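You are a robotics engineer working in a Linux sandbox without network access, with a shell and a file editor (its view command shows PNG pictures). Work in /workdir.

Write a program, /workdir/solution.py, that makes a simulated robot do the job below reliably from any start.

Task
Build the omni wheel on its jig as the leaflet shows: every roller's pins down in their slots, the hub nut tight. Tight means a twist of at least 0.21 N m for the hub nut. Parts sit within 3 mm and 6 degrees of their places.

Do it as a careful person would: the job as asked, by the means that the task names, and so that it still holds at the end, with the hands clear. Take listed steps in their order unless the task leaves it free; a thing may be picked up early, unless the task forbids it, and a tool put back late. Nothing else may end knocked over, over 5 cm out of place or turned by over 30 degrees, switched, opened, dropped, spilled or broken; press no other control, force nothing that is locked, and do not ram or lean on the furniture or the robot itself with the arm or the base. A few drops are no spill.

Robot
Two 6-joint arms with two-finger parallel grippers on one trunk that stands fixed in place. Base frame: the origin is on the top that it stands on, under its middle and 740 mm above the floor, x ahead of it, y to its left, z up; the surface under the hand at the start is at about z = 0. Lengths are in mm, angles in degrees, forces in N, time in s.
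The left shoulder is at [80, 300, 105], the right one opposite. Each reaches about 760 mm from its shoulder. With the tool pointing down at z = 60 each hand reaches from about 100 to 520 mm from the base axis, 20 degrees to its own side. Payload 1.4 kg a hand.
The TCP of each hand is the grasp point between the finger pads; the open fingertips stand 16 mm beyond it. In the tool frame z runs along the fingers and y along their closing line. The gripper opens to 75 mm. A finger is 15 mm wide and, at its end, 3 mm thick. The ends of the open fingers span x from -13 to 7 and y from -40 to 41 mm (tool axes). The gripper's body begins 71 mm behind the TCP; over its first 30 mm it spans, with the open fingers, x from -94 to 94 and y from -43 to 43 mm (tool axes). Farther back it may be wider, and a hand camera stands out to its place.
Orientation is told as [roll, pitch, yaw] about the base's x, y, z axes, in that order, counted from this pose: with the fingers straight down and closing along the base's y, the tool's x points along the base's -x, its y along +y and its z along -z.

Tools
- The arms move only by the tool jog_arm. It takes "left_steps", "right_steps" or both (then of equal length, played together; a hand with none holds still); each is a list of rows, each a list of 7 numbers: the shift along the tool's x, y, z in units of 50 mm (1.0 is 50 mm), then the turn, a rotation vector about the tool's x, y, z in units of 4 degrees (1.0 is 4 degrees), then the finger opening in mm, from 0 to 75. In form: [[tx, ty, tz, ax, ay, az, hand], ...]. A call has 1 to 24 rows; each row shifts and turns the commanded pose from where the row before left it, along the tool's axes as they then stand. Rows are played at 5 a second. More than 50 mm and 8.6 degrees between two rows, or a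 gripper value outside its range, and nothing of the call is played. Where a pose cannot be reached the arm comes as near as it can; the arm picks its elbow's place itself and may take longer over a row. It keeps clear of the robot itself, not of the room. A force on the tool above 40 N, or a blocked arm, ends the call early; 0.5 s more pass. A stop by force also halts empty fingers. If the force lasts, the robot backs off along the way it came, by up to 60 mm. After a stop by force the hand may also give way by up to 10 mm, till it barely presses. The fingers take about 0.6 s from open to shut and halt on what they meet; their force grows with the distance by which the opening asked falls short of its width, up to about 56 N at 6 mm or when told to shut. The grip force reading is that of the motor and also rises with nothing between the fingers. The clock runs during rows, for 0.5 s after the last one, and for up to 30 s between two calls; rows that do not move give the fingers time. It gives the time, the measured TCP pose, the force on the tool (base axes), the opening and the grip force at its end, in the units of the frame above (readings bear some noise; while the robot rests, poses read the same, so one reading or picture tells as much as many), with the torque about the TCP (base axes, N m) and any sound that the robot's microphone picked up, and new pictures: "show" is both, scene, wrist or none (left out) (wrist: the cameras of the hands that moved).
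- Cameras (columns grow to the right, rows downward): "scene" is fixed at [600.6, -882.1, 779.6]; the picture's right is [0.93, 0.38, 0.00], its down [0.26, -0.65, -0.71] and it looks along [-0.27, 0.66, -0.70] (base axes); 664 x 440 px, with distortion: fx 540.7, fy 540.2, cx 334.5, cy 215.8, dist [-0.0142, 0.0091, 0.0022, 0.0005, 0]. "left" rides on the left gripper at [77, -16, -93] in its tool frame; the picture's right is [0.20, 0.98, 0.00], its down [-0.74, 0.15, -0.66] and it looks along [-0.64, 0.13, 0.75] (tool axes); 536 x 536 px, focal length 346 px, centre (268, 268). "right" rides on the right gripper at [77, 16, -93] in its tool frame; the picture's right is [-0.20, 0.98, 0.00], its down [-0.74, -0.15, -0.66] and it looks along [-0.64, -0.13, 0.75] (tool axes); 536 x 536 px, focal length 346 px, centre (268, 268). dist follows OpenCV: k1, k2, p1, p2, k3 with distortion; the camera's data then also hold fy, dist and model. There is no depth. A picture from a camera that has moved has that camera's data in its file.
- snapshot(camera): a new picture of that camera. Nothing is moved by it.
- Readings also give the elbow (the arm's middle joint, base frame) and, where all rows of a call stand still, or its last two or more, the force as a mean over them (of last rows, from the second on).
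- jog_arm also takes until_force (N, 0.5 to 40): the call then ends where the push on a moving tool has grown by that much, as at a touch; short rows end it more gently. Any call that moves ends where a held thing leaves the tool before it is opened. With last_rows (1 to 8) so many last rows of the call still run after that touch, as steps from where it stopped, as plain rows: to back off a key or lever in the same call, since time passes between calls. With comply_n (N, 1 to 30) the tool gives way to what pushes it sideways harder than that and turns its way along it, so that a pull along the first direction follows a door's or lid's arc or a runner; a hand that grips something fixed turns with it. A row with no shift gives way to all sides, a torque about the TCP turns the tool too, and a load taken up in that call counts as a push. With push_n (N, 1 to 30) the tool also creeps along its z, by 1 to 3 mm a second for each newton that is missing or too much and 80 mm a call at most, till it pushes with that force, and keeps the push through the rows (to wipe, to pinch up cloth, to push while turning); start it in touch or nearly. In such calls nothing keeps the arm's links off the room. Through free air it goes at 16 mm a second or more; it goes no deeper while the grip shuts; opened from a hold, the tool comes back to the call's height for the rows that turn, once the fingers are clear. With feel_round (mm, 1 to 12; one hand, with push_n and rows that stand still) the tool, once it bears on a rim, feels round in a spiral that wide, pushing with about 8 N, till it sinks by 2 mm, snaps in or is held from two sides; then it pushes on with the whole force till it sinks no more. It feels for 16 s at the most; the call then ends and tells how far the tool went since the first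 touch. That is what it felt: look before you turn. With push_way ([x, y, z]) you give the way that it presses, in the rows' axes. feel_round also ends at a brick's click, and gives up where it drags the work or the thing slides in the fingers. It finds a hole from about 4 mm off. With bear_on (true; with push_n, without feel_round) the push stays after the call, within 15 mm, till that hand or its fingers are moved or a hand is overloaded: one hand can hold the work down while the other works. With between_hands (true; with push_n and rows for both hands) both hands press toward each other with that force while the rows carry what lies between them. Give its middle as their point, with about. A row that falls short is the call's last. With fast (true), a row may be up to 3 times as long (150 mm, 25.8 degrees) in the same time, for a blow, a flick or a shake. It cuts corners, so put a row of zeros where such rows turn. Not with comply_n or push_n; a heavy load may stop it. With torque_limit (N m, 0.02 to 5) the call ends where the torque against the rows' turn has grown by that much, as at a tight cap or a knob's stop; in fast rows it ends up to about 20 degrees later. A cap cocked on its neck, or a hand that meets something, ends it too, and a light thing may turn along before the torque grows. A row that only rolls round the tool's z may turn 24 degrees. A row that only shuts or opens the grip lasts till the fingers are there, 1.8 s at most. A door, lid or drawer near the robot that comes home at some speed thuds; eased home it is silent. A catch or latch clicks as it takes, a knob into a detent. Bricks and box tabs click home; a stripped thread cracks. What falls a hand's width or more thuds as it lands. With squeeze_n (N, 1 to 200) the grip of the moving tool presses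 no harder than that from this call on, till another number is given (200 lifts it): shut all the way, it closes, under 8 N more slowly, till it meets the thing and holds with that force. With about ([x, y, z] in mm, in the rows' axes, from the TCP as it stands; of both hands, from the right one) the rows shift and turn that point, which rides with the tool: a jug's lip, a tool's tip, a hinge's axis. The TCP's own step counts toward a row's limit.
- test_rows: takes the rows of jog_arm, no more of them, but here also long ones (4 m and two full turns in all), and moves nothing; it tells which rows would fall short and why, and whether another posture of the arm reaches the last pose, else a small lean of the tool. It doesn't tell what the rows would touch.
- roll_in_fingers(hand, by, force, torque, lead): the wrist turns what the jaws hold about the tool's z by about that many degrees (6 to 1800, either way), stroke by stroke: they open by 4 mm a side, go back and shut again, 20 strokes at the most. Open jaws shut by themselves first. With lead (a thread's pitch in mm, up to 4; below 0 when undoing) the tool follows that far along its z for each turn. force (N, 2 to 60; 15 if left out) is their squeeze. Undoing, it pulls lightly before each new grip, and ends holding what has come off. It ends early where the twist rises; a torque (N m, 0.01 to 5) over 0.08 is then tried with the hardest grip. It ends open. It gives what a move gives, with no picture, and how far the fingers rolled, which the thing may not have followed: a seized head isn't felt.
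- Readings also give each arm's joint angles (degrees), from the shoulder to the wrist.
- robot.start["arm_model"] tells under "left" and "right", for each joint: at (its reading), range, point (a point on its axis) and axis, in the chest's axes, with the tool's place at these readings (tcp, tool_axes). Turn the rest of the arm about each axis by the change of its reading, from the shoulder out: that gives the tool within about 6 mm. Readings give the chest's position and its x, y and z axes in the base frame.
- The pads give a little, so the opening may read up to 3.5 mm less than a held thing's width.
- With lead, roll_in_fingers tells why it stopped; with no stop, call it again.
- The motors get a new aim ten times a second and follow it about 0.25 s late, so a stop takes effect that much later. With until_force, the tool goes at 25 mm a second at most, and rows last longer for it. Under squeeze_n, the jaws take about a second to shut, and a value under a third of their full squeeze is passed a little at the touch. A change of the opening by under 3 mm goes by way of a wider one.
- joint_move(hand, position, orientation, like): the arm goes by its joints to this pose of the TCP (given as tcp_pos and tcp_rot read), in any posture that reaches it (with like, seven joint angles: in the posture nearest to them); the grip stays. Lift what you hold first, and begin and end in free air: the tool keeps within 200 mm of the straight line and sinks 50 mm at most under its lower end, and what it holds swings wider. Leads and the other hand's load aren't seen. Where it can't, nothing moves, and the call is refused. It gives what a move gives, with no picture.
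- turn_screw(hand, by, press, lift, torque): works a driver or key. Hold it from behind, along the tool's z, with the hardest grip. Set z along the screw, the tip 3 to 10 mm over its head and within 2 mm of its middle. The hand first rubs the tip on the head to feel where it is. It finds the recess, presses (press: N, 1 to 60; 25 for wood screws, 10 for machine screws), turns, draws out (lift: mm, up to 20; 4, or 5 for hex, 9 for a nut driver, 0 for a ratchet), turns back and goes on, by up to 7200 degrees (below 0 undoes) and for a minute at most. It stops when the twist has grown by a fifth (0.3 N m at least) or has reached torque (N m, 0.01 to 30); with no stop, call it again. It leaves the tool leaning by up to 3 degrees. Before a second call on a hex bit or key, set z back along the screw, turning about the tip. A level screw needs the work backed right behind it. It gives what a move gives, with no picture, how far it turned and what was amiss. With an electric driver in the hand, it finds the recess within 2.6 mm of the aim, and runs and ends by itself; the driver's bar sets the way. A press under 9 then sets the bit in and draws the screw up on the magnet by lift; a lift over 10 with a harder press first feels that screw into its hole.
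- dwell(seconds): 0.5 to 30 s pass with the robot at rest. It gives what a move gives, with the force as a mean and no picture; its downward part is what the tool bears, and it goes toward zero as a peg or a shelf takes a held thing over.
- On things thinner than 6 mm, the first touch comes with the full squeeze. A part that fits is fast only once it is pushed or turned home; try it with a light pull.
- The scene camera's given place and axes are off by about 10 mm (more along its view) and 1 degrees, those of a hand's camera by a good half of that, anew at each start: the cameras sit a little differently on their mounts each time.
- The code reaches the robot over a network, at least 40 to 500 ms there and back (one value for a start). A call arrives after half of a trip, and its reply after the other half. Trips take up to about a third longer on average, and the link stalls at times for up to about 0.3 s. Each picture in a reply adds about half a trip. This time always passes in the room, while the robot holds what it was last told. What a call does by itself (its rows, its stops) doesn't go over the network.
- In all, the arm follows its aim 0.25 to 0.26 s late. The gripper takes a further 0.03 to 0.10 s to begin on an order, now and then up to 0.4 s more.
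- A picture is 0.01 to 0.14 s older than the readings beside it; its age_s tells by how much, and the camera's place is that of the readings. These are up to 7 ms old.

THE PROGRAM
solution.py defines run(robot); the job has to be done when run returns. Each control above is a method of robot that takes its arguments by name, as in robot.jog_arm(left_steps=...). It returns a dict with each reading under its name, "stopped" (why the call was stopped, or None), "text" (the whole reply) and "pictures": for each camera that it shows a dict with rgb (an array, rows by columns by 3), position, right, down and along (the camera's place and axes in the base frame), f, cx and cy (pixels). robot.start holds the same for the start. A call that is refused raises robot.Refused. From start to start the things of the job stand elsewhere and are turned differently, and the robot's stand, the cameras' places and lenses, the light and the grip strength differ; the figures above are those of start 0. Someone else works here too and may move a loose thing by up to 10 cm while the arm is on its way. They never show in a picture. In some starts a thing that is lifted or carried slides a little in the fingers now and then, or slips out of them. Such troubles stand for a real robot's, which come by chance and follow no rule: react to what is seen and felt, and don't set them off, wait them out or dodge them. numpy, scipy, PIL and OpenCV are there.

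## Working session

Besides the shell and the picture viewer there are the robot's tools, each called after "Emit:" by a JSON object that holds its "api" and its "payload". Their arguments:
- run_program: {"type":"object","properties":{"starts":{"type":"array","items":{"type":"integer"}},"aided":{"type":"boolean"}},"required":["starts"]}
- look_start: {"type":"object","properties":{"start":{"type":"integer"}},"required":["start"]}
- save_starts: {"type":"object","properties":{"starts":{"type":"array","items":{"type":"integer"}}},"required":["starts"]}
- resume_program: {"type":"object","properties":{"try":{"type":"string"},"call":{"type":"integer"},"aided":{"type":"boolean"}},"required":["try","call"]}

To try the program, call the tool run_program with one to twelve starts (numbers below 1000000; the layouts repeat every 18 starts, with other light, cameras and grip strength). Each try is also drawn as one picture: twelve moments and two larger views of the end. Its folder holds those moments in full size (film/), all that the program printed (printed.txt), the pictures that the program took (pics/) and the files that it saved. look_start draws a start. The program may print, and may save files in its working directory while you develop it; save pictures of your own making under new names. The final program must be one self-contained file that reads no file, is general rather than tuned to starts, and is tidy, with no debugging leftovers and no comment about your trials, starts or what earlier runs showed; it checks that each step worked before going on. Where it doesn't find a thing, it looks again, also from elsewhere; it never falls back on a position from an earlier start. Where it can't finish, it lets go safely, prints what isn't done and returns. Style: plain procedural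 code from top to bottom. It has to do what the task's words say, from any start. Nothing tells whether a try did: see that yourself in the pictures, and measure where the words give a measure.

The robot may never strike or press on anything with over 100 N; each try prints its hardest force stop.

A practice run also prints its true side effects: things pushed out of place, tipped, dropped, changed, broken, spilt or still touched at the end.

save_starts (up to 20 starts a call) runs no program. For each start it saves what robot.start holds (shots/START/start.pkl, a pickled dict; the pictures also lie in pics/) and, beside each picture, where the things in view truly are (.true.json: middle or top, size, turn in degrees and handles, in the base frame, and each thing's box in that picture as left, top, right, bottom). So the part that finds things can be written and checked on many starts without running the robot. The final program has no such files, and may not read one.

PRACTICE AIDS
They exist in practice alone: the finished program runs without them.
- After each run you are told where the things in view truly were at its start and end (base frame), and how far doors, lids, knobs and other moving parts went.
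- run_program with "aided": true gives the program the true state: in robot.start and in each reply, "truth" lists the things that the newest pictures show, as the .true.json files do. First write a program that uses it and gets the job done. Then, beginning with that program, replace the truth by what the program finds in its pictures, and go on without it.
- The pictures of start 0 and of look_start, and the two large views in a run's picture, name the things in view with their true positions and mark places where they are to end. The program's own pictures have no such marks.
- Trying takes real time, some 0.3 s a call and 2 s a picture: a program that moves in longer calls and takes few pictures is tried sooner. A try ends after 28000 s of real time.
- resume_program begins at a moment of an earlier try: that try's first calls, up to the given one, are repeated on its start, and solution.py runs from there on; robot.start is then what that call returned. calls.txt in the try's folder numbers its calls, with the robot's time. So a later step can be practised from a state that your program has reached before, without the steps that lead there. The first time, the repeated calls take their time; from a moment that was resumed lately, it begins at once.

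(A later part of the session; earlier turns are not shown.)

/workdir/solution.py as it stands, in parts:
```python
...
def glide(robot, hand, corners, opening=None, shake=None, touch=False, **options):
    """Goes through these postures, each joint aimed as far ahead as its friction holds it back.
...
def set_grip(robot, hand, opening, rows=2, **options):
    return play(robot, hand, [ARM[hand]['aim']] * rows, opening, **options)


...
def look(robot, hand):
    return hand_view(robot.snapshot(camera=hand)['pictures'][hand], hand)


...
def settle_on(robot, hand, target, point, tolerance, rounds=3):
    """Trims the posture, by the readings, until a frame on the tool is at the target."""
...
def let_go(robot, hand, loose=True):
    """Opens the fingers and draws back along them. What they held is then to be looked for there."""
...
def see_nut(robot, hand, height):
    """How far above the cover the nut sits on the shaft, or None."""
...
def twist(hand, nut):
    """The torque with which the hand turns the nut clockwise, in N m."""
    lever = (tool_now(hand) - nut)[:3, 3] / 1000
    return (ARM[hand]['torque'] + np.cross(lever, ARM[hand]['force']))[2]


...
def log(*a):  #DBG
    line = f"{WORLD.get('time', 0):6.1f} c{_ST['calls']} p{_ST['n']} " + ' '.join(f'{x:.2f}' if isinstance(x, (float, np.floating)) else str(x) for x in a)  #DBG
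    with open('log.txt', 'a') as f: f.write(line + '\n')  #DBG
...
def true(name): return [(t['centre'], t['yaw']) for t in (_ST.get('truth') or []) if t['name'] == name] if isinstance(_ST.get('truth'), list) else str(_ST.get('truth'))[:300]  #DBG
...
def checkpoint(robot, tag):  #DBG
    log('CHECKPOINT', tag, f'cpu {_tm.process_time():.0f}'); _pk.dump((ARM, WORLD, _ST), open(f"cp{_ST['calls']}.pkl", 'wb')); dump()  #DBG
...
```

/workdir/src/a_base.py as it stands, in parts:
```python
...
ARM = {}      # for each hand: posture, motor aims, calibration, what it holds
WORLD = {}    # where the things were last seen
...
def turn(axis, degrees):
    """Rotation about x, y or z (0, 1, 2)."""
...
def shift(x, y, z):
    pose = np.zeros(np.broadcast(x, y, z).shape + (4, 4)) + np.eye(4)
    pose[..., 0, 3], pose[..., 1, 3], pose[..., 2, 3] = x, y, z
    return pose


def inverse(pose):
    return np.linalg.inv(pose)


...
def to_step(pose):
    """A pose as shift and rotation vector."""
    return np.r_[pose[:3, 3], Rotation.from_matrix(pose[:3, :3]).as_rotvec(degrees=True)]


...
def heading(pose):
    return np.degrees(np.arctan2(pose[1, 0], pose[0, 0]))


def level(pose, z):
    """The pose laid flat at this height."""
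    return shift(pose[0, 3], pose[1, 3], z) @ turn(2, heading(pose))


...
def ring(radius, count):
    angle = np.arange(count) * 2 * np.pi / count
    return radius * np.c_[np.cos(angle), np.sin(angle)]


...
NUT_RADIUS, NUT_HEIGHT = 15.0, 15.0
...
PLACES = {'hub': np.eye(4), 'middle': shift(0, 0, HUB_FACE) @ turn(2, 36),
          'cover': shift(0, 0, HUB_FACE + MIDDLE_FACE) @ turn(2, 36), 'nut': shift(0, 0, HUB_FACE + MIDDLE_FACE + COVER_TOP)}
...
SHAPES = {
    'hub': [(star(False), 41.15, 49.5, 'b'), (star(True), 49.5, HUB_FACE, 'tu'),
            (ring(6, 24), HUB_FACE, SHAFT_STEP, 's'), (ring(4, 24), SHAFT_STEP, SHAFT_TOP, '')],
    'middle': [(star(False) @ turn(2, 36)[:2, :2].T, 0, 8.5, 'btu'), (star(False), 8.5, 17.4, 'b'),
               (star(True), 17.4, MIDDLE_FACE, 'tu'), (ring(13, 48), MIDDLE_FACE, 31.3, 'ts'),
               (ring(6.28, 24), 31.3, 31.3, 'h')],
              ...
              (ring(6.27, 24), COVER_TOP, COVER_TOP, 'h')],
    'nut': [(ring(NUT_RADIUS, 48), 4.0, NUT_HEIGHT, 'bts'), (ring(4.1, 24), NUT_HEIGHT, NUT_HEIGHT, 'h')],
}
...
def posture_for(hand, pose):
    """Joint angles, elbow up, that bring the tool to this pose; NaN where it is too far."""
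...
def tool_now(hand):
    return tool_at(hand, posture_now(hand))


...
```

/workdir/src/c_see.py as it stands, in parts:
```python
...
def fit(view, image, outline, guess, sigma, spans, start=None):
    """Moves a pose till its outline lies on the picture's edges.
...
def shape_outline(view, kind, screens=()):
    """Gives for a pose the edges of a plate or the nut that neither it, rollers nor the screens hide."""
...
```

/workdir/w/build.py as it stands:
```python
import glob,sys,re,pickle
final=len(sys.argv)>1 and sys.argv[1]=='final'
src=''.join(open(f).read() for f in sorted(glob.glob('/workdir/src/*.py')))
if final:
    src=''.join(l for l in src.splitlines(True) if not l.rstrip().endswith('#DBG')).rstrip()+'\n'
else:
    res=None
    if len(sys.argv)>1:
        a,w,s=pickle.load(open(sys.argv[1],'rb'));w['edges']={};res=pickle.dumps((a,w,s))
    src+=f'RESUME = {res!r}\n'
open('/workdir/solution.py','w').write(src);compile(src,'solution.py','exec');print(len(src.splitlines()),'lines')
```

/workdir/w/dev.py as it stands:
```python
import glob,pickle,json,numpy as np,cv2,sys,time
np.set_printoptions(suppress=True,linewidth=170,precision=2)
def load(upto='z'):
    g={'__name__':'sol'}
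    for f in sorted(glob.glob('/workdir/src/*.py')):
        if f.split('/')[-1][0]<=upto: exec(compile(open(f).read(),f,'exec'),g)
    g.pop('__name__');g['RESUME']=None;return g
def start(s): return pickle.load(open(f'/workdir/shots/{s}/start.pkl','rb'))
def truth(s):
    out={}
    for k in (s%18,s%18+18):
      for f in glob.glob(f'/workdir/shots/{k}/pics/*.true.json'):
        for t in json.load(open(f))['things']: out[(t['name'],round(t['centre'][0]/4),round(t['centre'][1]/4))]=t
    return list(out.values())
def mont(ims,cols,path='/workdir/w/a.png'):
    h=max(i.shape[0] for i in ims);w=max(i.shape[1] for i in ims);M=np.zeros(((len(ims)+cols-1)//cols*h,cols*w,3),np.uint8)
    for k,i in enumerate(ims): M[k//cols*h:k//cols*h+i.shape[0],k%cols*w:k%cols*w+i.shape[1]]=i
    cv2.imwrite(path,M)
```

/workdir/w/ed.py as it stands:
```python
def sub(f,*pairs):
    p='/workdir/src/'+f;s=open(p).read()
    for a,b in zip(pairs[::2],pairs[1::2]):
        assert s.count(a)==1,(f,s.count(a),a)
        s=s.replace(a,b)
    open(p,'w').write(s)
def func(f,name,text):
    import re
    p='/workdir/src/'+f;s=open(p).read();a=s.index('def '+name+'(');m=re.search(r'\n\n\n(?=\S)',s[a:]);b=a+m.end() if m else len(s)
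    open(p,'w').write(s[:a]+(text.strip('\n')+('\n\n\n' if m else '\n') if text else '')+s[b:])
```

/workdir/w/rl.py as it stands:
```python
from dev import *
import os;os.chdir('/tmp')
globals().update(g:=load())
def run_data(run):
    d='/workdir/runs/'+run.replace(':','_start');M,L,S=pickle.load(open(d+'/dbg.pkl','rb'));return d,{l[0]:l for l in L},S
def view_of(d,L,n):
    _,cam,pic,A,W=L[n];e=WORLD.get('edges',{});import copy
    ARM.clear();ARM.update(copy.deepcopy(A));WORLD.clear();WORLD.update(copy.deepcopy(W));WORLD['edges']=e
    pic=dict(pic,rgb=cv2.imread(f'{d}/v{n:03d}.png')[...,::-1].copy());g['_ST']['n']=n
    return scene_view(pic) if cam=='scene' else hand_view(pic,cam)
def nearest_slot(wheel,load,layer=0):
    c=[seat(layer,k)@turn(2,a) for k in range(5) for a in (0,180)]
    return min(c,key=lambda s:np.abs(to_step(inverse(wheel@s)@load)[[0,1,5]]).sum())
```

View /workdir/w/a.png

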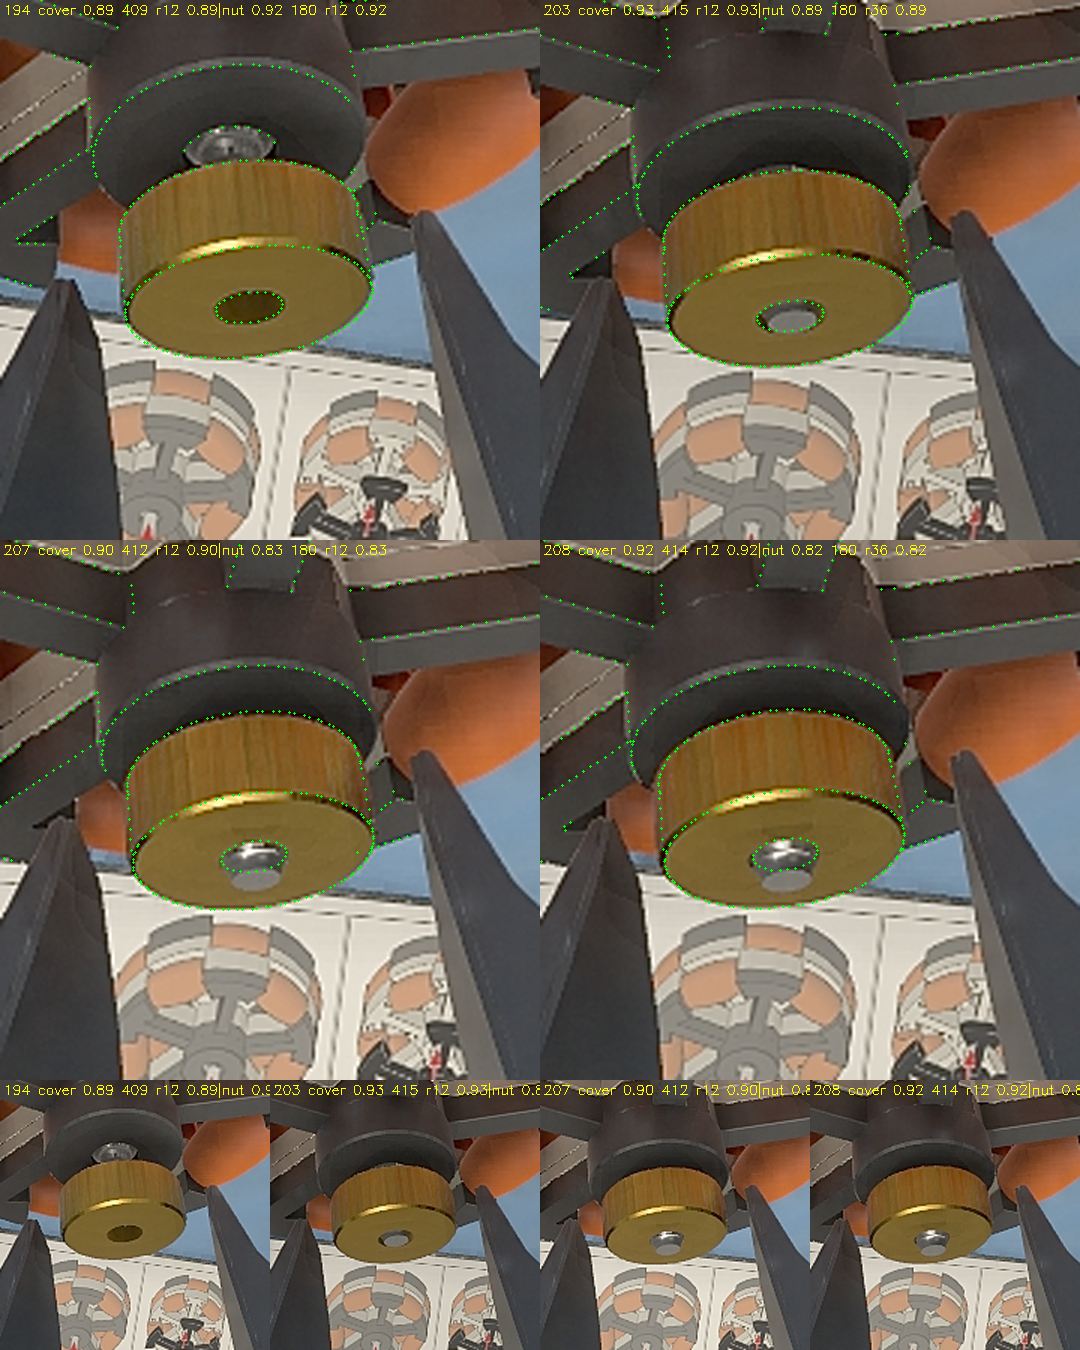

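```bash
cd /workdir/w; cat > t23.py <<'EOF'
from rl import *
d,L,S=run_data('013:0')
variants={'old':[(ring(15, 48), 4.0, 15, 'bts'), (ring(4.1, 24), 15, 15, 'h')],
'c1':[(ring(15, 48), 4.0, 14.1, 'bts'), (ring(14.1, 48), 14.1, 15, 't'),(ring(4.1, 24), 15, 15, 'h')],
'c2':[(ring(15, 48), 4.0, 14.2, 'bts'), (ring(4.1, 24), 15, 15, 'h')],
'c3':[(ring(15, 48), 4.0, 14.2, 'bs'), (ring(14.3, 48), 14.2, 15, 't'),(ring(4.1, 24), 15, 15, 'h')],
'c4':[(ring(14.9, 48), 4.0, 14.2, 'bts'), (ring(14.1, 48), 14.2, 15, 't')],
'c5':[(ring(14.8, 48), 4.0, 14.2, 'bts'), (ring(14.0, 48), 14.2, 15, 't'),(ring(4.1, 24), 15, 15, 'h')],
}
for name,v in variants.items():
    SHAPES['nut']=v;WORLD.setdefault('edges',{}).pop('nut',None);R=[]
    for n in range(193,209):
        view=view_of(d,L,n);h=6.8-0.5*max(n-194,0)
        wheel=[P for t,_,P in S[n] if t.startswith('cover')][0]@inverse(PLACES['cover'])
        guess=wheel@PLACES['nut']@shift(0,0,h);o=shape_outline(view,'nut')
        p,s=fit(view,view['tones'],o,guess,[10,10,10,3,3,.1],(4,2,2));p2,s2=fit(view,view['tones'],o,guess,[.2,.2,5,.5,.5,.1],(4,2,2))
        R.append(np.r_[to_step(inverse(guess)@p)[:5],s,to_step(inverse(guess)@p2)[2],s2])
    R=np.array(R);print(name,R.mean(0),R.std(0))
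EOF
PR=2 python3 t23.py
```

```text
old [ 1.29  1.84 -1.23  0.75  0.30  0.83 -0.21  0.77] [0.59 0.88 0.41 0.55 0.73 0.05 0.10 0.06]
c1 [ 0.13  0.37  0.19 -0.05  0.25  0.78  0.33  0.78] [0.08 0.16 0.06 0.11 0.10 0.03 0.05 0.02]
c2 [ 0.38  0.64  0.15  0.35 -0.28  0.91  0.46  0.92] [0.09 0.29 0.07 0.28 0.09 0.02 0.06 0.02]
c3 [ 0.41  0.68 -0.18  0.10 -0.21  0.91  0.18  0.89] [0.20 0.40 0.11 0.20 0.13 0.02 0.04 0.03]
c4 [-0.00  0.20  0.29  0.11  0.03  0.85  0.34  0.86] [0.09 0.11 0.05 0.13 0.06 0.02 0.04 0.02]
c5 [-0.36 -0.24  0.61  0.12 -0.01  0.84  0.41  0.82] [0.17 0.26 0.06 0.15 0.07 0.03 0.06 0.02]
```

```bash
cd /workdir/w; python3 - <<'EOF'
from ed import *
sub('a_base.py',"[(ring(NUT_RADIUS, 48), 4.0, NUT_HEIGHT, 'bts'), (ring(4.1, 24), NUT_HEIGHT, NUT_HEIGHT, 'h')]","[(ring(14.9, 48), 4.0, 14.2, 'bts'), (ring(14.1, 48), 14.2, NUT_HEIGHT, 't')]")
EOF
cd ..; python3 w/build.py runs/013_start0/cp555.pkl; cat >> solution.py <<'EOF'
def add_nut(robot):
    hand='right';arm=ARM[hand];point=arm['held']['pose'];slot=PLACES['nut']@turn(2,60);span=144;drift=np.array([1.,1.5,0]);height=0.5
    angles = np.linspace(0, span, int(span / 7.2) + 2)
    for n in range(4):
        nut = level(WORLD['last seen'] @ slot, (WORLD['last seen'] @ slot)[2, 3] + height)
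        poses = shift(*np.outer(drift, angles / span)) @ nut @ turn(2, -angles) @ inverse(point)
        a=0;tight=0;squeeze=12
        if n==0:
            glide(robot, hand, list(posture_for(hand, shift(0, 0, -1.5) @ poses))[1:], touch=True)
        while n and a<span:
            step=3 if tight else 12
            a+=step
            glide(robot, hand, list(posture_for(hand, shift(*drift * a / span) @ nut @ shift(0, 0, -1.5) @ turn(2, -np.array([a-step/2,a])) @ inverse(point))), touch=True)
            look(robot, hand)
            log('step', squeeze, a, heading(inverse(nut) @ tool_now(hand) @ point), 'twist', twist(hand, nut), arm['torque'] * 100, arm['force'], arm['opening'], true('hub nut'), true('wheel hub'))
            if twist(hand, nut) > 0.12 or tight: tight+=1
            if tight and tight%7==0:
                squeeze={12:20,20:30,30:45,45:45}[squeeze];set_grip(robot, hand, 0, squeeze_n=squeeze)
            if twist(hand, nut) > 0.8 or tight>27:
                let_go(robot, hand, loose=False);see_nut(robot, hand, height);return
        set_grip(robot, hand, 42, 3)
        glide(robot, hand, list(posture_for(hand, poses))[-2::-1])
        height = see_nut(robot, hand, height)
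        nut = level(WORLD['last seen'] @ slot, (WORLD['last seen'] @ slot)[2, 3] + height)
        settle_on(robot, hand, nut, point, 1.3, 2)
        set_grip(robot, hand, 0, squeeze_n=squeeze)
        checkpoint(robot, 'stroke')
EOF
```

```text
1649 lines
```

Emit:
{"api": "resume_program", "payload": {"try": "013_start0", "call": 555, "aided": true}}

```text
start 0: the program ran to its end; ended at 1194 s after 164 calls; force stops 0; side effects: none; picture: runs/014_start0/film.png
truly, at the start (base frame, mm): middle spoke plate middle [311.0, -1.0, 16.0], turned 127.0 degrees; cover plate middle [575.0, -194.0, 10.0], turned -48.0 degrees; roller middle [183.0, -127.0, 16.0], turned -47.0 degrees; roller middle [215.0, -161.0, 16.0], turned -47.0 degrees; roller middle [246.0, -195.0, 16.0], turned -47.0 degrees; roller middle [277.0, -229.0, 16.0], turned -47.0 degrees; roller middle [308.0, -262.0, 16.0], turned -47.0 degrees; roller middle [463.0, -328.0, 16.0], turned -32.0 degrees; roller middle [502.0, -352.0, 16.0], turned -32.0 degrees; roller middle [541.0, -376.0, 16.0], turned -32.0 degrees; roller middle [580.0, -400.0, 16.0], turned -32.0 degrees; roller middle [619.0, -425.0, 16.0], turned -32.0 degrees; hub nut middle [614.0, -293.0, 8.0], turned 165.0 degrees; wheel hub middle [416.0, -147.0, 72.0], turned -45.0 degrees; roller holder middle [541.0, -376.0, 9.0], turned -32.0 degrees; roller holder middle [246.0, -195.0, 9.0], turned -47.0 degrees
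truly, at the end (base frame, mm): middle spoke plate middle [417.0, -148.0, 70.0], turned 98.0 degrees; cover plate middle [418.0, -150.0, 88.0], turned -46.0 degrees; roller middle [410.0, -100.0, 51.0], turned -83.0 degrees; roller middle [450.0, -184.0, 51.0], turned -47.0 degrees; roller middle [439.0, -105.0, 75.0], turned -118.0 degrees; roller middle [461.0, -127.0, 51.0], turned 25.0 degrees; roller middle [369.0, -139.0, 51.0], turned -11.0 degrees; roller middle [424.0, -197.0, 75.0], turned -82.0 degrees; roller middle [394.0, -191.0, 51.0], turned 61.0 degrees; roller middle [465.0, -157.0, 75.0], turned -10.0 degrees; roller middle [373.0, -170.0, 75.0], turned 26.0 degrees; roller middle [383.0, -113.0, 75.0], turned 134.0 degrees; hub nut middle [417.0, -149.0, 105.0], turned -139.0 degrees; wheel hub middle [416.0, -147.0, 72.0], turned -47.0 degrees; roller holder middle [245.0, -194.0, 9.0], turned -47.0 degrees; leaflet middle [582.0, 113.0, 133.0], turned -42.0 degrees
```

```bash
cd /workdir; cat runs/014_start0/log.txt | cut -c1-200
```

```text
1005.5 c561 p208 nut [ 0.2  0.3  0.0  0.3 -0.2 -0.0] wheel [ 423.2 -144.6    0.4    0.0   -0.0   24.7] [([417.0, -148.0, 105.0], -93.0)] [([416.0, -147.0, 72.0], -49.0)]
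1007.8 c562 p208 CHECKPOINT stroke cpu 1
1009.7 c564 p209 step 12 12 -11.27 twist 0.05 [ 1.0 -3.0  5.0] [-0.7  0.5  1.8] 29.60 [([417.0, -148.0, 105.0], -104.0)] [([416.0, -147.0, 72.0], -49.0)]
1011.9 c566 p210 step 12 24 -23.47 twist 0.04 [-3.0 -4.0  4.0] [-0.7 -0.4 -1.2] 29.00 [([417.0, -148.0, 105.0], -105.0)] [([416.0, -147.0, 72.0], -49.0)]
1014.1 c568 p211 step 12 36 -35.14 twist 0.05 [-3.0 -1.0  5.0] [ 0.1 -0.1  2.3] 29.00 [([417.0, -148.0, 105.0], -115.0)] [([416.0, -147.0, 72.0], -49.0)]
1016.3 c570 p212 step 12 48 -47.03 twist 0.03 [-3.0 -6.0  3.0] [-2.3 -1.0 -0.6] 29.30 [([417.0, -148.0, 105.0], -118.0)] [([416.0, -147.0, 72.0], -49.0)]
1018.6 c572 p213 step 12 60 -59.14 twist 0.03 [ 0.0 -2.0  3.0] [-0.7 -0.2  1.8] 29.20 [([417.0, -149.0, 105.0], -118.0)] [([416.0, -147.0, 72.0], -49.0)]
1020.8 c574 p214 step 12 72 -71.08 twist 0.08 [ 1.0 -2.0  8.0] [-0.4 -0.2  0.2] 29.00 [([417.0, -148.0, 105.0], -118.0)] [([416.0, -147.0, 72.0], -49.0)]
1023.0 c576 p215 step 12 84 -83.37 twist 0.05 [ 3.0 -3.0  5.0] [0.4 0.1 0.7] 29.70 [([417.0, -148.0, 105.0], -118.0)] [([416.0, -147.0, 72.0], -49.0)]
1025.7 c578 p216 step 12 96 -95.68 twist 0.06 [-8.0  1.0  6.0] [ 0.7 -0.8  0.3] 28.60 [([417.0, -149.0, 105.0], -118.0)] [([416.0, -147.0, 72.0], -49.0)]
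1027.9 c580 p217 step 12 108 -107.22 twist 0.10 [ 2.0 -1.0 10.0] [-0.1 -0.9 -0.6] 28.70 [([417.0, -148.0, 105.0], -121.0)] [([416.0, -147.0, 72.0], -49.0)]
1030.1 c582 p218 step 12 120 -119.84 twist 0.02 [ 1.0 -2.0  2.0] [ 1.9 -0.7  0.4] 28.10 [([417.0, -148.0, 105.0], -121.0)] [([416.0, -147.0, 72.0], -49.0)]
1032.3 c584 p219 step 12 132 -132.63 twist 0.02 [-1.0 -2.0  3.0] [ 0.6 -2.1  0.5] 22.30 [([417.0, -148.0, 105.0], -121.0)] [([416.0, -147.0, 72.0], -49.0)]
1033.8 c585 p219 STOP stopped in row 3 (right hand): the held thing left the tool; the commanded pose is now the measured one [] time: 1033.8
left_tcp_pos: [280.1, 343.2, 170.1]
left_tcp_rot: [9.8, -1.8, -80.4]
left_wrist_force: [0.9, -0.5, -0.4]
left_torque: [-0.04, -0.03, 0.0]
left_opening: 74.8
left_finger_force: 0.0
left_joint angles: [0.0, -17.8, 0.0, 109.7, 78.2, 89.9, -80.2]
left_elbow: [1.5, 299.4, 357.0]
right_tcp_pos: [429.6, -160.5, 124.7]
right_tcp_rot: [0.1, -31.3, -49.0]
right_wrist_force: [1.8, 1.2, 0.7]
right_torque: [0.01, 0.02, 0.0]
right_opening: 14.8
right_finger_force: 0.5
right_joint angles: [27.6, 21.9, 0.0, 78.9, 71.1, 120.3, 74.4]
right_elbow: [165.2, -245.8, 348.4]
right joints allow a turn abo
1033.8 c586 p220 step 12 144 -132.98 twist 0.03 [1.0 2.0 0.0] [1.8 1.2 0.7] 14.80 [([417.0, -148.0, 105.0], -121.0)] [([416.0, -147.0, 72.0], -49.0)]
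1042.0 c590 p221 nut [ 0.2  0.4 -0.1  0.1  0.0 -0.0] wheel [ 423.0 -145.0   -0.0    0.0    0.0   25.0] [([417.0, -149.0, 105.0], -120.0)] [([416.0, -147.0, 72.0], -49.0)]
1046.3 c592 p221 CHECKPOINT stroke cpu 1
1048.3 c594 p222 step 12 12 -11.15 twist 0.07 [ 2.0 -1.0  7.0] [ 0.8 -0.3  2.6] 28.70 [([417.0, -148.0, 105.0], -121.0)] [([416.0, -147.0, 72.0], -49.0)]
1050.5 c596 p223 step 12 24 -22.64 twist 0.10 [ 0.0 -4.0 10.0] [ 0.9 -0.4  0.0] 29.60 [([417.0, -148.0, 105.0], -123.0)] [([416.0, -147.0, 72.0], -49.0)]
1052.7 c598 p224 step 12 36 -34.95 twist 0.03 [-2.0 -5.0  3.0] [0.6 0.4 2.5] 29.20 [([417.0, -149.0, 105.0], -123.0)] [([416.0, -147.0, 72.0], -49.0)]
1054.9 c600 p225 step 12 48 -46.96 twist 0.08 [-4.0 -7.0  8.0] [-0.7 -0.3 -0.3] 29.10 [([417.0, -148.0, 105.0], -123.0)] [([416.0, -147.0, 72.0], -49.0)]
1057.1 c602 p226 step 12 60 -58.86 twist 0.09 [-5.0 -3.0  9.0] [ 0.0 -0.1  0.1] 29.40 [([417.0, -149.0, 105.0], -123.0)] [([416.0, -147.0, 72.0], -49.0)]
1059.3 c604 p227 step 12 72 -71.51 twist 0.03 [-5.0 -1.0  3.0] [0.7 0.7 0.7] 28.90 [([417.0, -149.0, 105.0], -123.0)] [([416.0, -147.0, 72.0], -49.0)]
1061.6 c606 p228 step 12 84 -82.94 twist 0.13 [ 6.0 -3.0 13.0] [ 0.4 -1.1 -0.3] 29.10 [([417.0, -148.0, 105.0], -123.0)] [([416.0, -147.0, 72.0], -49.0)]
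1063.8 c608 p229 step 12 87 -86.23 twist 0.09 [-3.0 -2.0  9.0] [ 0.0 -0.5  0.3] 29.20 [([417.0, -148.0, 105.0], -124.0)] [([416.0, -147.0, 72.0], -49.0)]
1066.0 c610 p230 step 12 90 -89.30 twist 0.06 [-8.0 -2.0  6.0] [2.2 0.7 1.3] 29.20 [([417.0, -148.0, 105.0], -124.0)] [([416.0, -147.0, 72.0], -49.0)]
1068.2 c612 p231 step 12 93 -92.33 twist 0.08 [1.0 1.0 8.0] [ 0.8 -0.6  0.5] 29.50 [([417.0, -148.0, 105.0], -124.0)] [([416.0, -147.0, 72.0], -49.0)]
1070.5 c614 p232 step 12 96 -95.84 twist 0.06 [-5.0 -5.0  6.0] [ 0.3  0.1 -0.5] 28.90 [([417.0, -148.0, 105.0], -124.0)] [([416.0, -147.0, 72.0], -49.0)]
1072.7 c616 p233 step 12 99 -98.75 twist 0.05 [-2.0 -3.0  5.0] [1.2 0.3 0.3] 28.70 [([417.0, -148.0, 105.0], -124.0)] [([416.0, -147.0, 72.0], -49.0)]
1074.9 c618 p234 step 12 102 -101.42 twist 0.09 [-5.0  0.0  9.0] [0.9 0.5 0.2] 28.60 [([417.0, -149.0, 105.0], -124.0)] [([416.0, -147.0, 72.0], -49.0)]
1078.2 c621 p235 step 20 105 -104.24 twist 0.11 [-9.0 -3.0 11.0] [0.4 0.2 0.1] 28.50 [([417.0, -149.0, 105.0], -124.0)] [([416.0, -147.0, 72.0], -49.0)]
1080.5 c623 p236 step 20 108 -107.18 twist 0.10 [-1.0  3.0 10.0] [1.4 0.5 0.9] 28.50 [([417.0, -149.0, 105.0], -124.0)] [([416.0, -147.0, 72.0], -49.0)]
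1082.7 c625 p237 step 20 111 -110.16 twist 0.12 [-6.0 -3.0 12.0] [ 1.3 -0.3  0.5] 28.40 [([417.0, -148.0, 105.0], -124.0)] [([416.0, -147.0, 72.0], -49.0)]
1084.8 c627 p238 step 20 114 -113.58 twist 0.11 [ 5.0 -3.0 11.0] [ 0.5 -0.4  0.3] 28.90 [([417.0, -148.0, 105.0], -124.0)] [([416.0, -147.0, 72.0], -49.0)]
1087.1 c629 p239 step 20 117 -117.23 twist 0.06 [ 3.0 -6.0  7.0] [-1.3 -2.1  0.2] 27.70 [([417.0, -148.0, 105.0], -124.0)] [([416.0, -147.0, 72.0], -49.0)]
1089.3 c631 p240 step 20 120 -120.17 twist 0.07 [ 3.0 -4.0  8.0] [ 1.2 -1.2  0.2] 27.40 [([417.0, -148.0, 105.0], -124.0)] [([416.0, -147.0, 72.0], -49.0)]
1091.5 c633 p241 step 20 123 -123.20 twist 0.07 [ 4.0 -3.0  7.0] [ 1.1 -0.7 -0.6] 27.10 [([417.0, -148.0, 105.0], -124.0)] [([416.0, -147.0, 72.0], -49.0)]
1094.8 c636 p242 step 30 126 -125.29 twist 0.13 [-1.0 -1.0 15.0] [ 0.5 -2.8  0.2] 26.60 [([417.0, -148.0, 105.0], -125.0)] [([416.0, -147.0, 72.0], -49.0)]
1097.0 c638 p243 step 30 129 -128.72 twist 0.13 [-3.0  1.0 13.0] [ 1.6 -0.2  0.8] 26.60 [([417.0, -148.0, 105.0], -125.0)] [([416.0, -147.0, 72.0], -49.0)]
1099.3 c639 p243 STOP stopped in row 6 (right hand): the held thing left the tool; the commanded pose is now the measured one [] time: 1099.3
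left_tcp_pos: [280.2, 343.0, 170.1]
left_tcp_rot: [9.7, -1.8, -80.4]
left_wrist_force: [-0.1, -0.1, -0.5]
left_torque: [-0.01, 0.01, -0.01]
left_opening: 74.8
left_finger_force: 0.1
left_joint angles: [0.0, -17.8, 0.0, 109.7, 78.2, 89.9, -80.2]
left_elbow: [1.5, 299.4, 357.0]
right_tcp_pos: [431.3, -161.1, 125.0]
right_tcp_rot: [0.6, -31.8, -49.0]
right_wrist_force: [-0.9, -0.9, -1.2]
right_torque: [0.0, -0.05, -0.03]
right_opening: 0.1
right_finger_force: 42.3
right_joint angles: [27.5, 21.5, 0.0, 79.6, 70.0, 120.6, 73.9]
right_elbow: [163.9, -244.8, 350.7]
right joints allow a t
1099.3 c640 p244 step 30 132 -133.04 twist -0.05 [ 0.0 -5.0 -3.0] [-0.9 -0.9 -1.2] 0.10 [([417.0, -149.0, 105.0], -125.0)] [([416.0, -147.0, 72.0], -48.0)]
1101.5 c642 p245 step 30 135 -135.44 twist -0.04 [-1.0 -4.0 -2.0] [ 1.1 -2.9  1.6] 0.10 [([416.0, -147.0, 106.0], -124.0)] [([416.0, -147.0, 73.0], -48.0)]
1103.8 c644 p246 step 30 138 -138.70 twist 0.04 [-3.0  1.0  5.0] [ 1.8 -1.6  2.7] 0.10 [([416.0, -146.0, 106.0], -124.0)] [([416.0, -146.0, 73.0], -48.0)]
1105.9 c646 p247 step 30 141 -141.70 twist -0.02 [-5.0  2.0 -1.0] [ 2.7 -2.6  2.4] 0.10 [([416.0, -146.0, 106.0], -124.0)] [([416.0, -146.0, 73.0], -48.0)]
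1108.2 c648 p248 step 30 144 -144.69 twist 0.00 [-1.0 -3.0  1.0] [ 3.1 -2.3  2.5] 0.10 [([416.0, -146.0, 106.0], -124.0)] [([416.0, -146.0, 73.0], -48.0)]
1117.8 c653 p249 nut [ 0.1  0.3 -0.1  0.0  0.0 -0.0] wheel [ 423.4 -144.3    0.2    0.2   -0.1   27.0] [([417.0, -148.0, 105.0], -123.0)] [([416.0, -147.0, 72.0], -47.0)]
1123.2 c656 p249 CHECKPOINT stroke cpu 3
1125.1 c658 p250 step 12 12 -9.90 twist 0.23 [  3.0 -20.0  23.0] [0.2 0.2 1.9] 28.90 [([417.0, -148.0, 105.0], -133.0)] [([416.0, -147.0, 72.0], -49.0)]
1127.4 c660 p251 step 12 15 -12.57 twist 0.18 [  7.0 -15.0  18.0] [-0.8 -0.2  0.5] 28.90 [([417.0, -148.0, 105.0], -135.0)] [([416.0, -147.0, 72.0], -50.0)]
1129.6 c662 p252 step 12 18 -15.54 twist 0.31 [ -1.0 -17.0  31.0] [ 1.3 -0.2  2.3] 28.90 [([418.0, -148.0, 105.0], -138.0)] [([416.0, -147.0, 72.0], -50.0)]
1131.8 c664 p253 step 12 21 -18.29 twist 0.35 [  3.0 -18.0  35.0] [ 0.0 -0.7  0.3] 28.80 [([418.0, -148.0, 105.0], -139.0)] [([416.0, -147.0, 72.0], -50.0)]
1134.1 c666 p254 step 12 24 -21.64 twist 0.23 [  3.0 -16.0  23.0] [ 1.0 -0.7  0.9] 28.70 [([418.0, -148.0, 105.0], -139.0)] [([416.0, -147.0, 72.0], -50.0)]
1136.3 c668 p255 step 12 27 -24.92 twist 0.21 [  1.0 -21.0  21.0] [-0.5  0.6  0.2] 28.70 [([418.0, -148.0, 105.0], -139.0)] [([416.0, -147.0, 72.0], -49.0)]
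1138.5 c670 p256 step 12 30 -28.56 twist 0.12 [  1.0 -15.0  12.0] [-0.9  0.1 -0.4] 28.10 [([418.0, -149.0, 105.0], -139.0)] [([416.0, -147.0, 72.0], -49.0)]
1141.8 c673 p257 step 20 33 -31.08 twist 0.12 [ -6.0 -12.0  12.0] [-1.0 -0.5  0.3] 28.40 [([417.0, -149.0, 105.0], -140.0)] [([416.0, -147.0, 72.0], -49.0)]
1144.0 c675 p258 step 20 36 -33.90 twist 0.23 [-2.0 -8.0 23.0] [0.5 0.1 0.2] 28.50 [([417.0, -149.0, 105.0], -140.0)] [([416.0, -147.0, 72.0], -49.0)]
1146.2 c677 p259 step 20 39 -36.78 twist 0.23 [ 3.0 -1.0 23.0] [ 1.0 -0.7  0.7] 28.70 [([417.0, -148.0, 105.0], -140.0)] [([416.0, -147.0, 72.0], -49.0)]
1148.5 c679 p260 step 20 42 -39.82 twist 0.21 [ 4.0  7.0 21.0] [0.8 0.4 0.4] 28.40 [([417.0, -148.0, 105.0], -140.0)] [([416.0, -147.0, 72.0], -49.0)]
1150.7 c681 p261 step 20 45 -43.19 twist 0.18 [ 6.0  4.0 18.0] [-0.5  0.3 -0.6] 28.70 [([417.0, -149.0, 105.0], -141.0)] [([416.0, -147.0, 72.0], -49.0)]
1152.8 c683 p262 step 20 48 -46.03 twist 0.22 [ 4.0  6.0 23.0] [3.0 0.7 1.4] 28.80 [([417.0, -148.0, 105.0], -141.0)] [([416.0, -147.0, 72.0], -49.0)]
1155.0 c685 p263 step 20 51 -49.97 twist 0.11 [ 3.0  4.0 11.0] [1.2 1.0 0.1] 28.20 [([417.0, -148.0, 105.0], -141.0)] [([416.0, -147.0, 72.0], -49.0)]
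1158.3 c688 p264 step 30 54 -52.62 twist 0.19 [ 4.0  0.0 20.0] [1.4 0.3 1.1] 28.20 [([417.0, -148.0, 105.0], -141.0)] [([416.0, -147.0, 72.0], -49.0)]
1160.6 c690 p265 step 30 57 -55.65 twist 0.12 [10.0  0.0 13.0] [ 2.4 -0.1 -0.2] 27.90 [([417.0, -148.0, 105.0], -141.0)] [([416.0, -147.0, 72.0], -49.0)]
1162.9 c692 p266 step 30 60 -58.25 twist 0.19 [ 3.0  0.0 20.0] [ 1.9  0.7 -0.4] 27.80 [([417.0, -148.0, 105.0], -141.0)] [([416.0, -147.0, 72.0], -49.0)]
1165.6 c694 p267 step 30 63 -61.44 twist 0.22 [ 2.0 -6.0 22.0] [ 0.4  0.4 -0.2] 27.20 [([417.0, -148.0, 105.0], -141.0)] [([416.0, -147.0, 72.0], -49.0)]
1167.1 c695 p267 STOP stopped in row 3 (right hand): the held thing left the tool; the commanded pose is now the measured one [] time: 1167.1
left_tcp_pos: [280.1, 343.0, 170.1]
left_tcp_rot: [9.7, -1.8, -80.4]
left_wrist_force: [0.7, 0.6, 0.8]
left_torque: [0.0, -0.01, 0.01]
left_opening: 74.8
left_finger_force: 0.0
left_joint angles: [0.0, -17.8, 0.0, 109.7, 78.2, 89.9, -80.2]
left_elbow: [1.5, 299.4, 357.0]
right_tcp_pos: [433.3, -143.3, 123.0]
right_tcp_rot: [0.2, -29.8, 23.5]
right_wrist_force: [-0.5, 0.8, -0.3]
right_torque: [0.01, 0.0, -0.01]
right_opening: 7.0
right_finger_force: 0.0
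right_joint angles: [22.6, 11.3, 0.0, 94.9, 44.0, 89.4, -0.8]
right_elbow: [123.5, -271.7, 362.1]
right joints allow a turn about 
1167.1 c696 p268 step 30 66 -62.12 twist 0.01 [ 1.0  0.0 -1.0] [-0.5  0.8 -0.3] 7.00 [([417.0, -149.0, 105.0], -141.0)] [([416.0, -147.0, 72.0], -49.0)]
1169.3 c698 p269 step 30 69 -68.46 twist -0.01 [ 3.0 -5.0  0.0] [2.2 0.8 0.6] 0.00 [([416.0, -149.0, 106.0], -140.0)] [([416.0, -148.0, 72.0], -49.0)]
1171.5 c700 p270 step 30 72 -71.62 twist 0.01 [ 2.0 -6.0  2.0] [ 2.0  0.7 -0.2] 0.00 [([416.0, -149.0, 106.0], -140.0)] [([416.0, -148.0, 72.0], -49.0)]
1174.9 c703 p271 step 45 75 -74.76 twist 0.00 [ 1.0 -2.0  1.0] [2.5 0.7 0.3] 0.00 [([416.0, -149.0, 106.0], -140.0)] [([416.0, -148.0, 72.0], -48.0)]
1177.1 c705 p272 step 45 78 -77.70 twist -0.00 [ 3.0 -2.0  0.0] [2.8 1.5 0.5] 0.00 [([416.0, -149.0, 106.0], -140.0)] [([415.0, -148.0, 73.0], -48.0)]
1179.3 c707 p273 step 45 81 -80.74 twist 0.02 [-1.0  0.0  2.0] [1.8 0.7 1.4] 0.00 [([416.0, -149.0, 106.0], -140.0)] [([415.0, -148.0, 73.0], -48.0)]
1181.5 c709 p274 step 45 84 -83.62 twist 0.03 [-1.0 -5.0  4.0] [3.3 0.8 1.9] 0.00 [([415.0, -149.0, 106.0], -140.0)] [([415.0, -148.0, 73.0], -48.0)]
1183.7 c711 p275 step 45 87 -86.88 twist -0.01 [1.0 1.0 0.0] [2.3 0.5 1.5] 0.00 [([415.0, -148.0, 106.0], -140.0)] [([415.0, -147.0, 73.0], -48.0)]
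1186.0 c713 p276 step 45 90 -90.09 twist -0.01 [ 0.0 -6.0  0.0] [3.6 1.5 1.9] 0.00 [([416.0, -148.0, 106.0], -140.0)] [([415.0, -147.0, 72.0], -48.0)]
1188.2 c715 p277 step 45 93 -93.06 twist -0.05 [ 1.0  2.0 -3.0] [3.4 1.0 2.4] 0.00 [([415.0, -148.0, 106.0], -139.0)] [([415.0, -147.0, 73.0], -48.0)]
1193.4 c719 p278 nut [-0.0  0.1  0.1 -0.2 -0.3 -0.0] wheel [ 423.4 -141.9    1.0    0.2   -0.4   26.8] [([417.0, -149.0, 105.0], -139.0)] [([416.0, -147.0, 72.0], -47.0)]
1193.4 c719 p278 CHECKPOINT end cpu 4
```

```bash
cd /workdir; for r in runs/008* runs/01*; do echo $r $(stat -c %y $r/solution.py | cut -c12-19) $(stat -c %y $r/film.png | cut -c12-19) $(ls $r/pics | wc -l) $(tail -1 $r/calls.txt | cut -c1-60); done; ls -la --time-style=full-iso runs/014_start0 | head -20; head -5 runs/014_start0/calls.txt
```

```text
runs/008_start0 01:37:13 00:00:00 344 398 719.3 s snapshot
runs/008_start1 01:37:15 00:00:00 78 79 161.2 s snapshot
runs/008_start11 01:37:13 00:00:00 216 245 451.2 s snapshot
runs/008_start3 01:37:13 00:00:00 524 627 1143.2 s snapshot
runs/010_start1 02:08:09 00:00:00 6 72 283.8 s jog_arm
runs/011_start0 02:13:44 00:00:00 270 473 863.9 s snapshot
runs/012_start0 02:37:09 00:00:00 90 493 834.5 s snapshot
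runs/013_start0 02:54:38 00:00:00 52 561 1007.1 s snapshot
runs/014_start0 03:11:29 00:00:00 142 719 1193.6 s snapshot
total 38036
drwxr-xr-x  4 agent agent    4096 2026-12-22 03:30:22.830279216 +0000 .
drwxr-xr-x 18 agent agent    4096 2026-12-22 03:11:29.054231395 +0000 ..
-rw-r--r--  1 agent agent   14651 1970-01-01 00:00:00.000000000 +0000 calls.txt
-rw-r--r--  1 agent agent 2126178 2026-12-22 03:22:07.971403220 +0000 cp562.pkl
-rw-r--r--  1 agent agent 2126178 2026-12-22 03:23:36.586144562 +0000 cp592.pkl
-rw-r--r--  1 agent agent 2126178 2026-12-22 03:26:54.725974343 +0000 cp656.pkl
-rw-r--r--  1 agent agent 2125956 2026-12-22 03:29:59.064342272 +0000 cp719.pkl
-rw-r--r--  1 agent agent  336915 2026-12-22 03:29:59.078278214 +0000 dbg.pkl
drwxr-xr-x  2 agent agent    4096 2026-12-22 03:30:22.810279215 +0000 film
-rw-r--r--  1 agent agent 1267243 1970-01-01 00:00:00.000000000 +0000 film.png
-rw-r--r--  1 agent agent   13328 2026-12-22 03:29:59.064073052 +0000 log.txt
drwxr-xr-x  2 agent agent    4096 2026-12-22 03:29:58.907156479 +0000 pics
-rw-r--r--  1 agent agent       0 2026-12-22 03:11:29.778435079 +0000 printed.txt
-rw-r--r--  1 agent agent  103694 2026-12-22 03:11:29.058728544 +0000 solution.py
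-rw-r--r--  1 agent agent  407468 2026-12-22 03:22:03.958258174 +0000 v208.png
-rw-r--r--  1 agent agent  403608 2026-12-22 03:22:15.498258661 +0000 v209.png
-rw-r--r--  1 agent agent  394004 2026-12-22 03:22:23.070258980 +0000 v210.png
-rw-r--r--  1 agent agent  407970 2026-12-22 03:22:29.766259263 +0000 v211.png
-rw-r--r--  1 agent agent  415327 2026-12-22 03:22:36.082259529 +0000 v212.png
1 3.6 s jog_arm
2 5.5 s jog_arm
3 7.3 s jog_arm
4 10.9 s jog_arm
5 11.0 s snapshot
```

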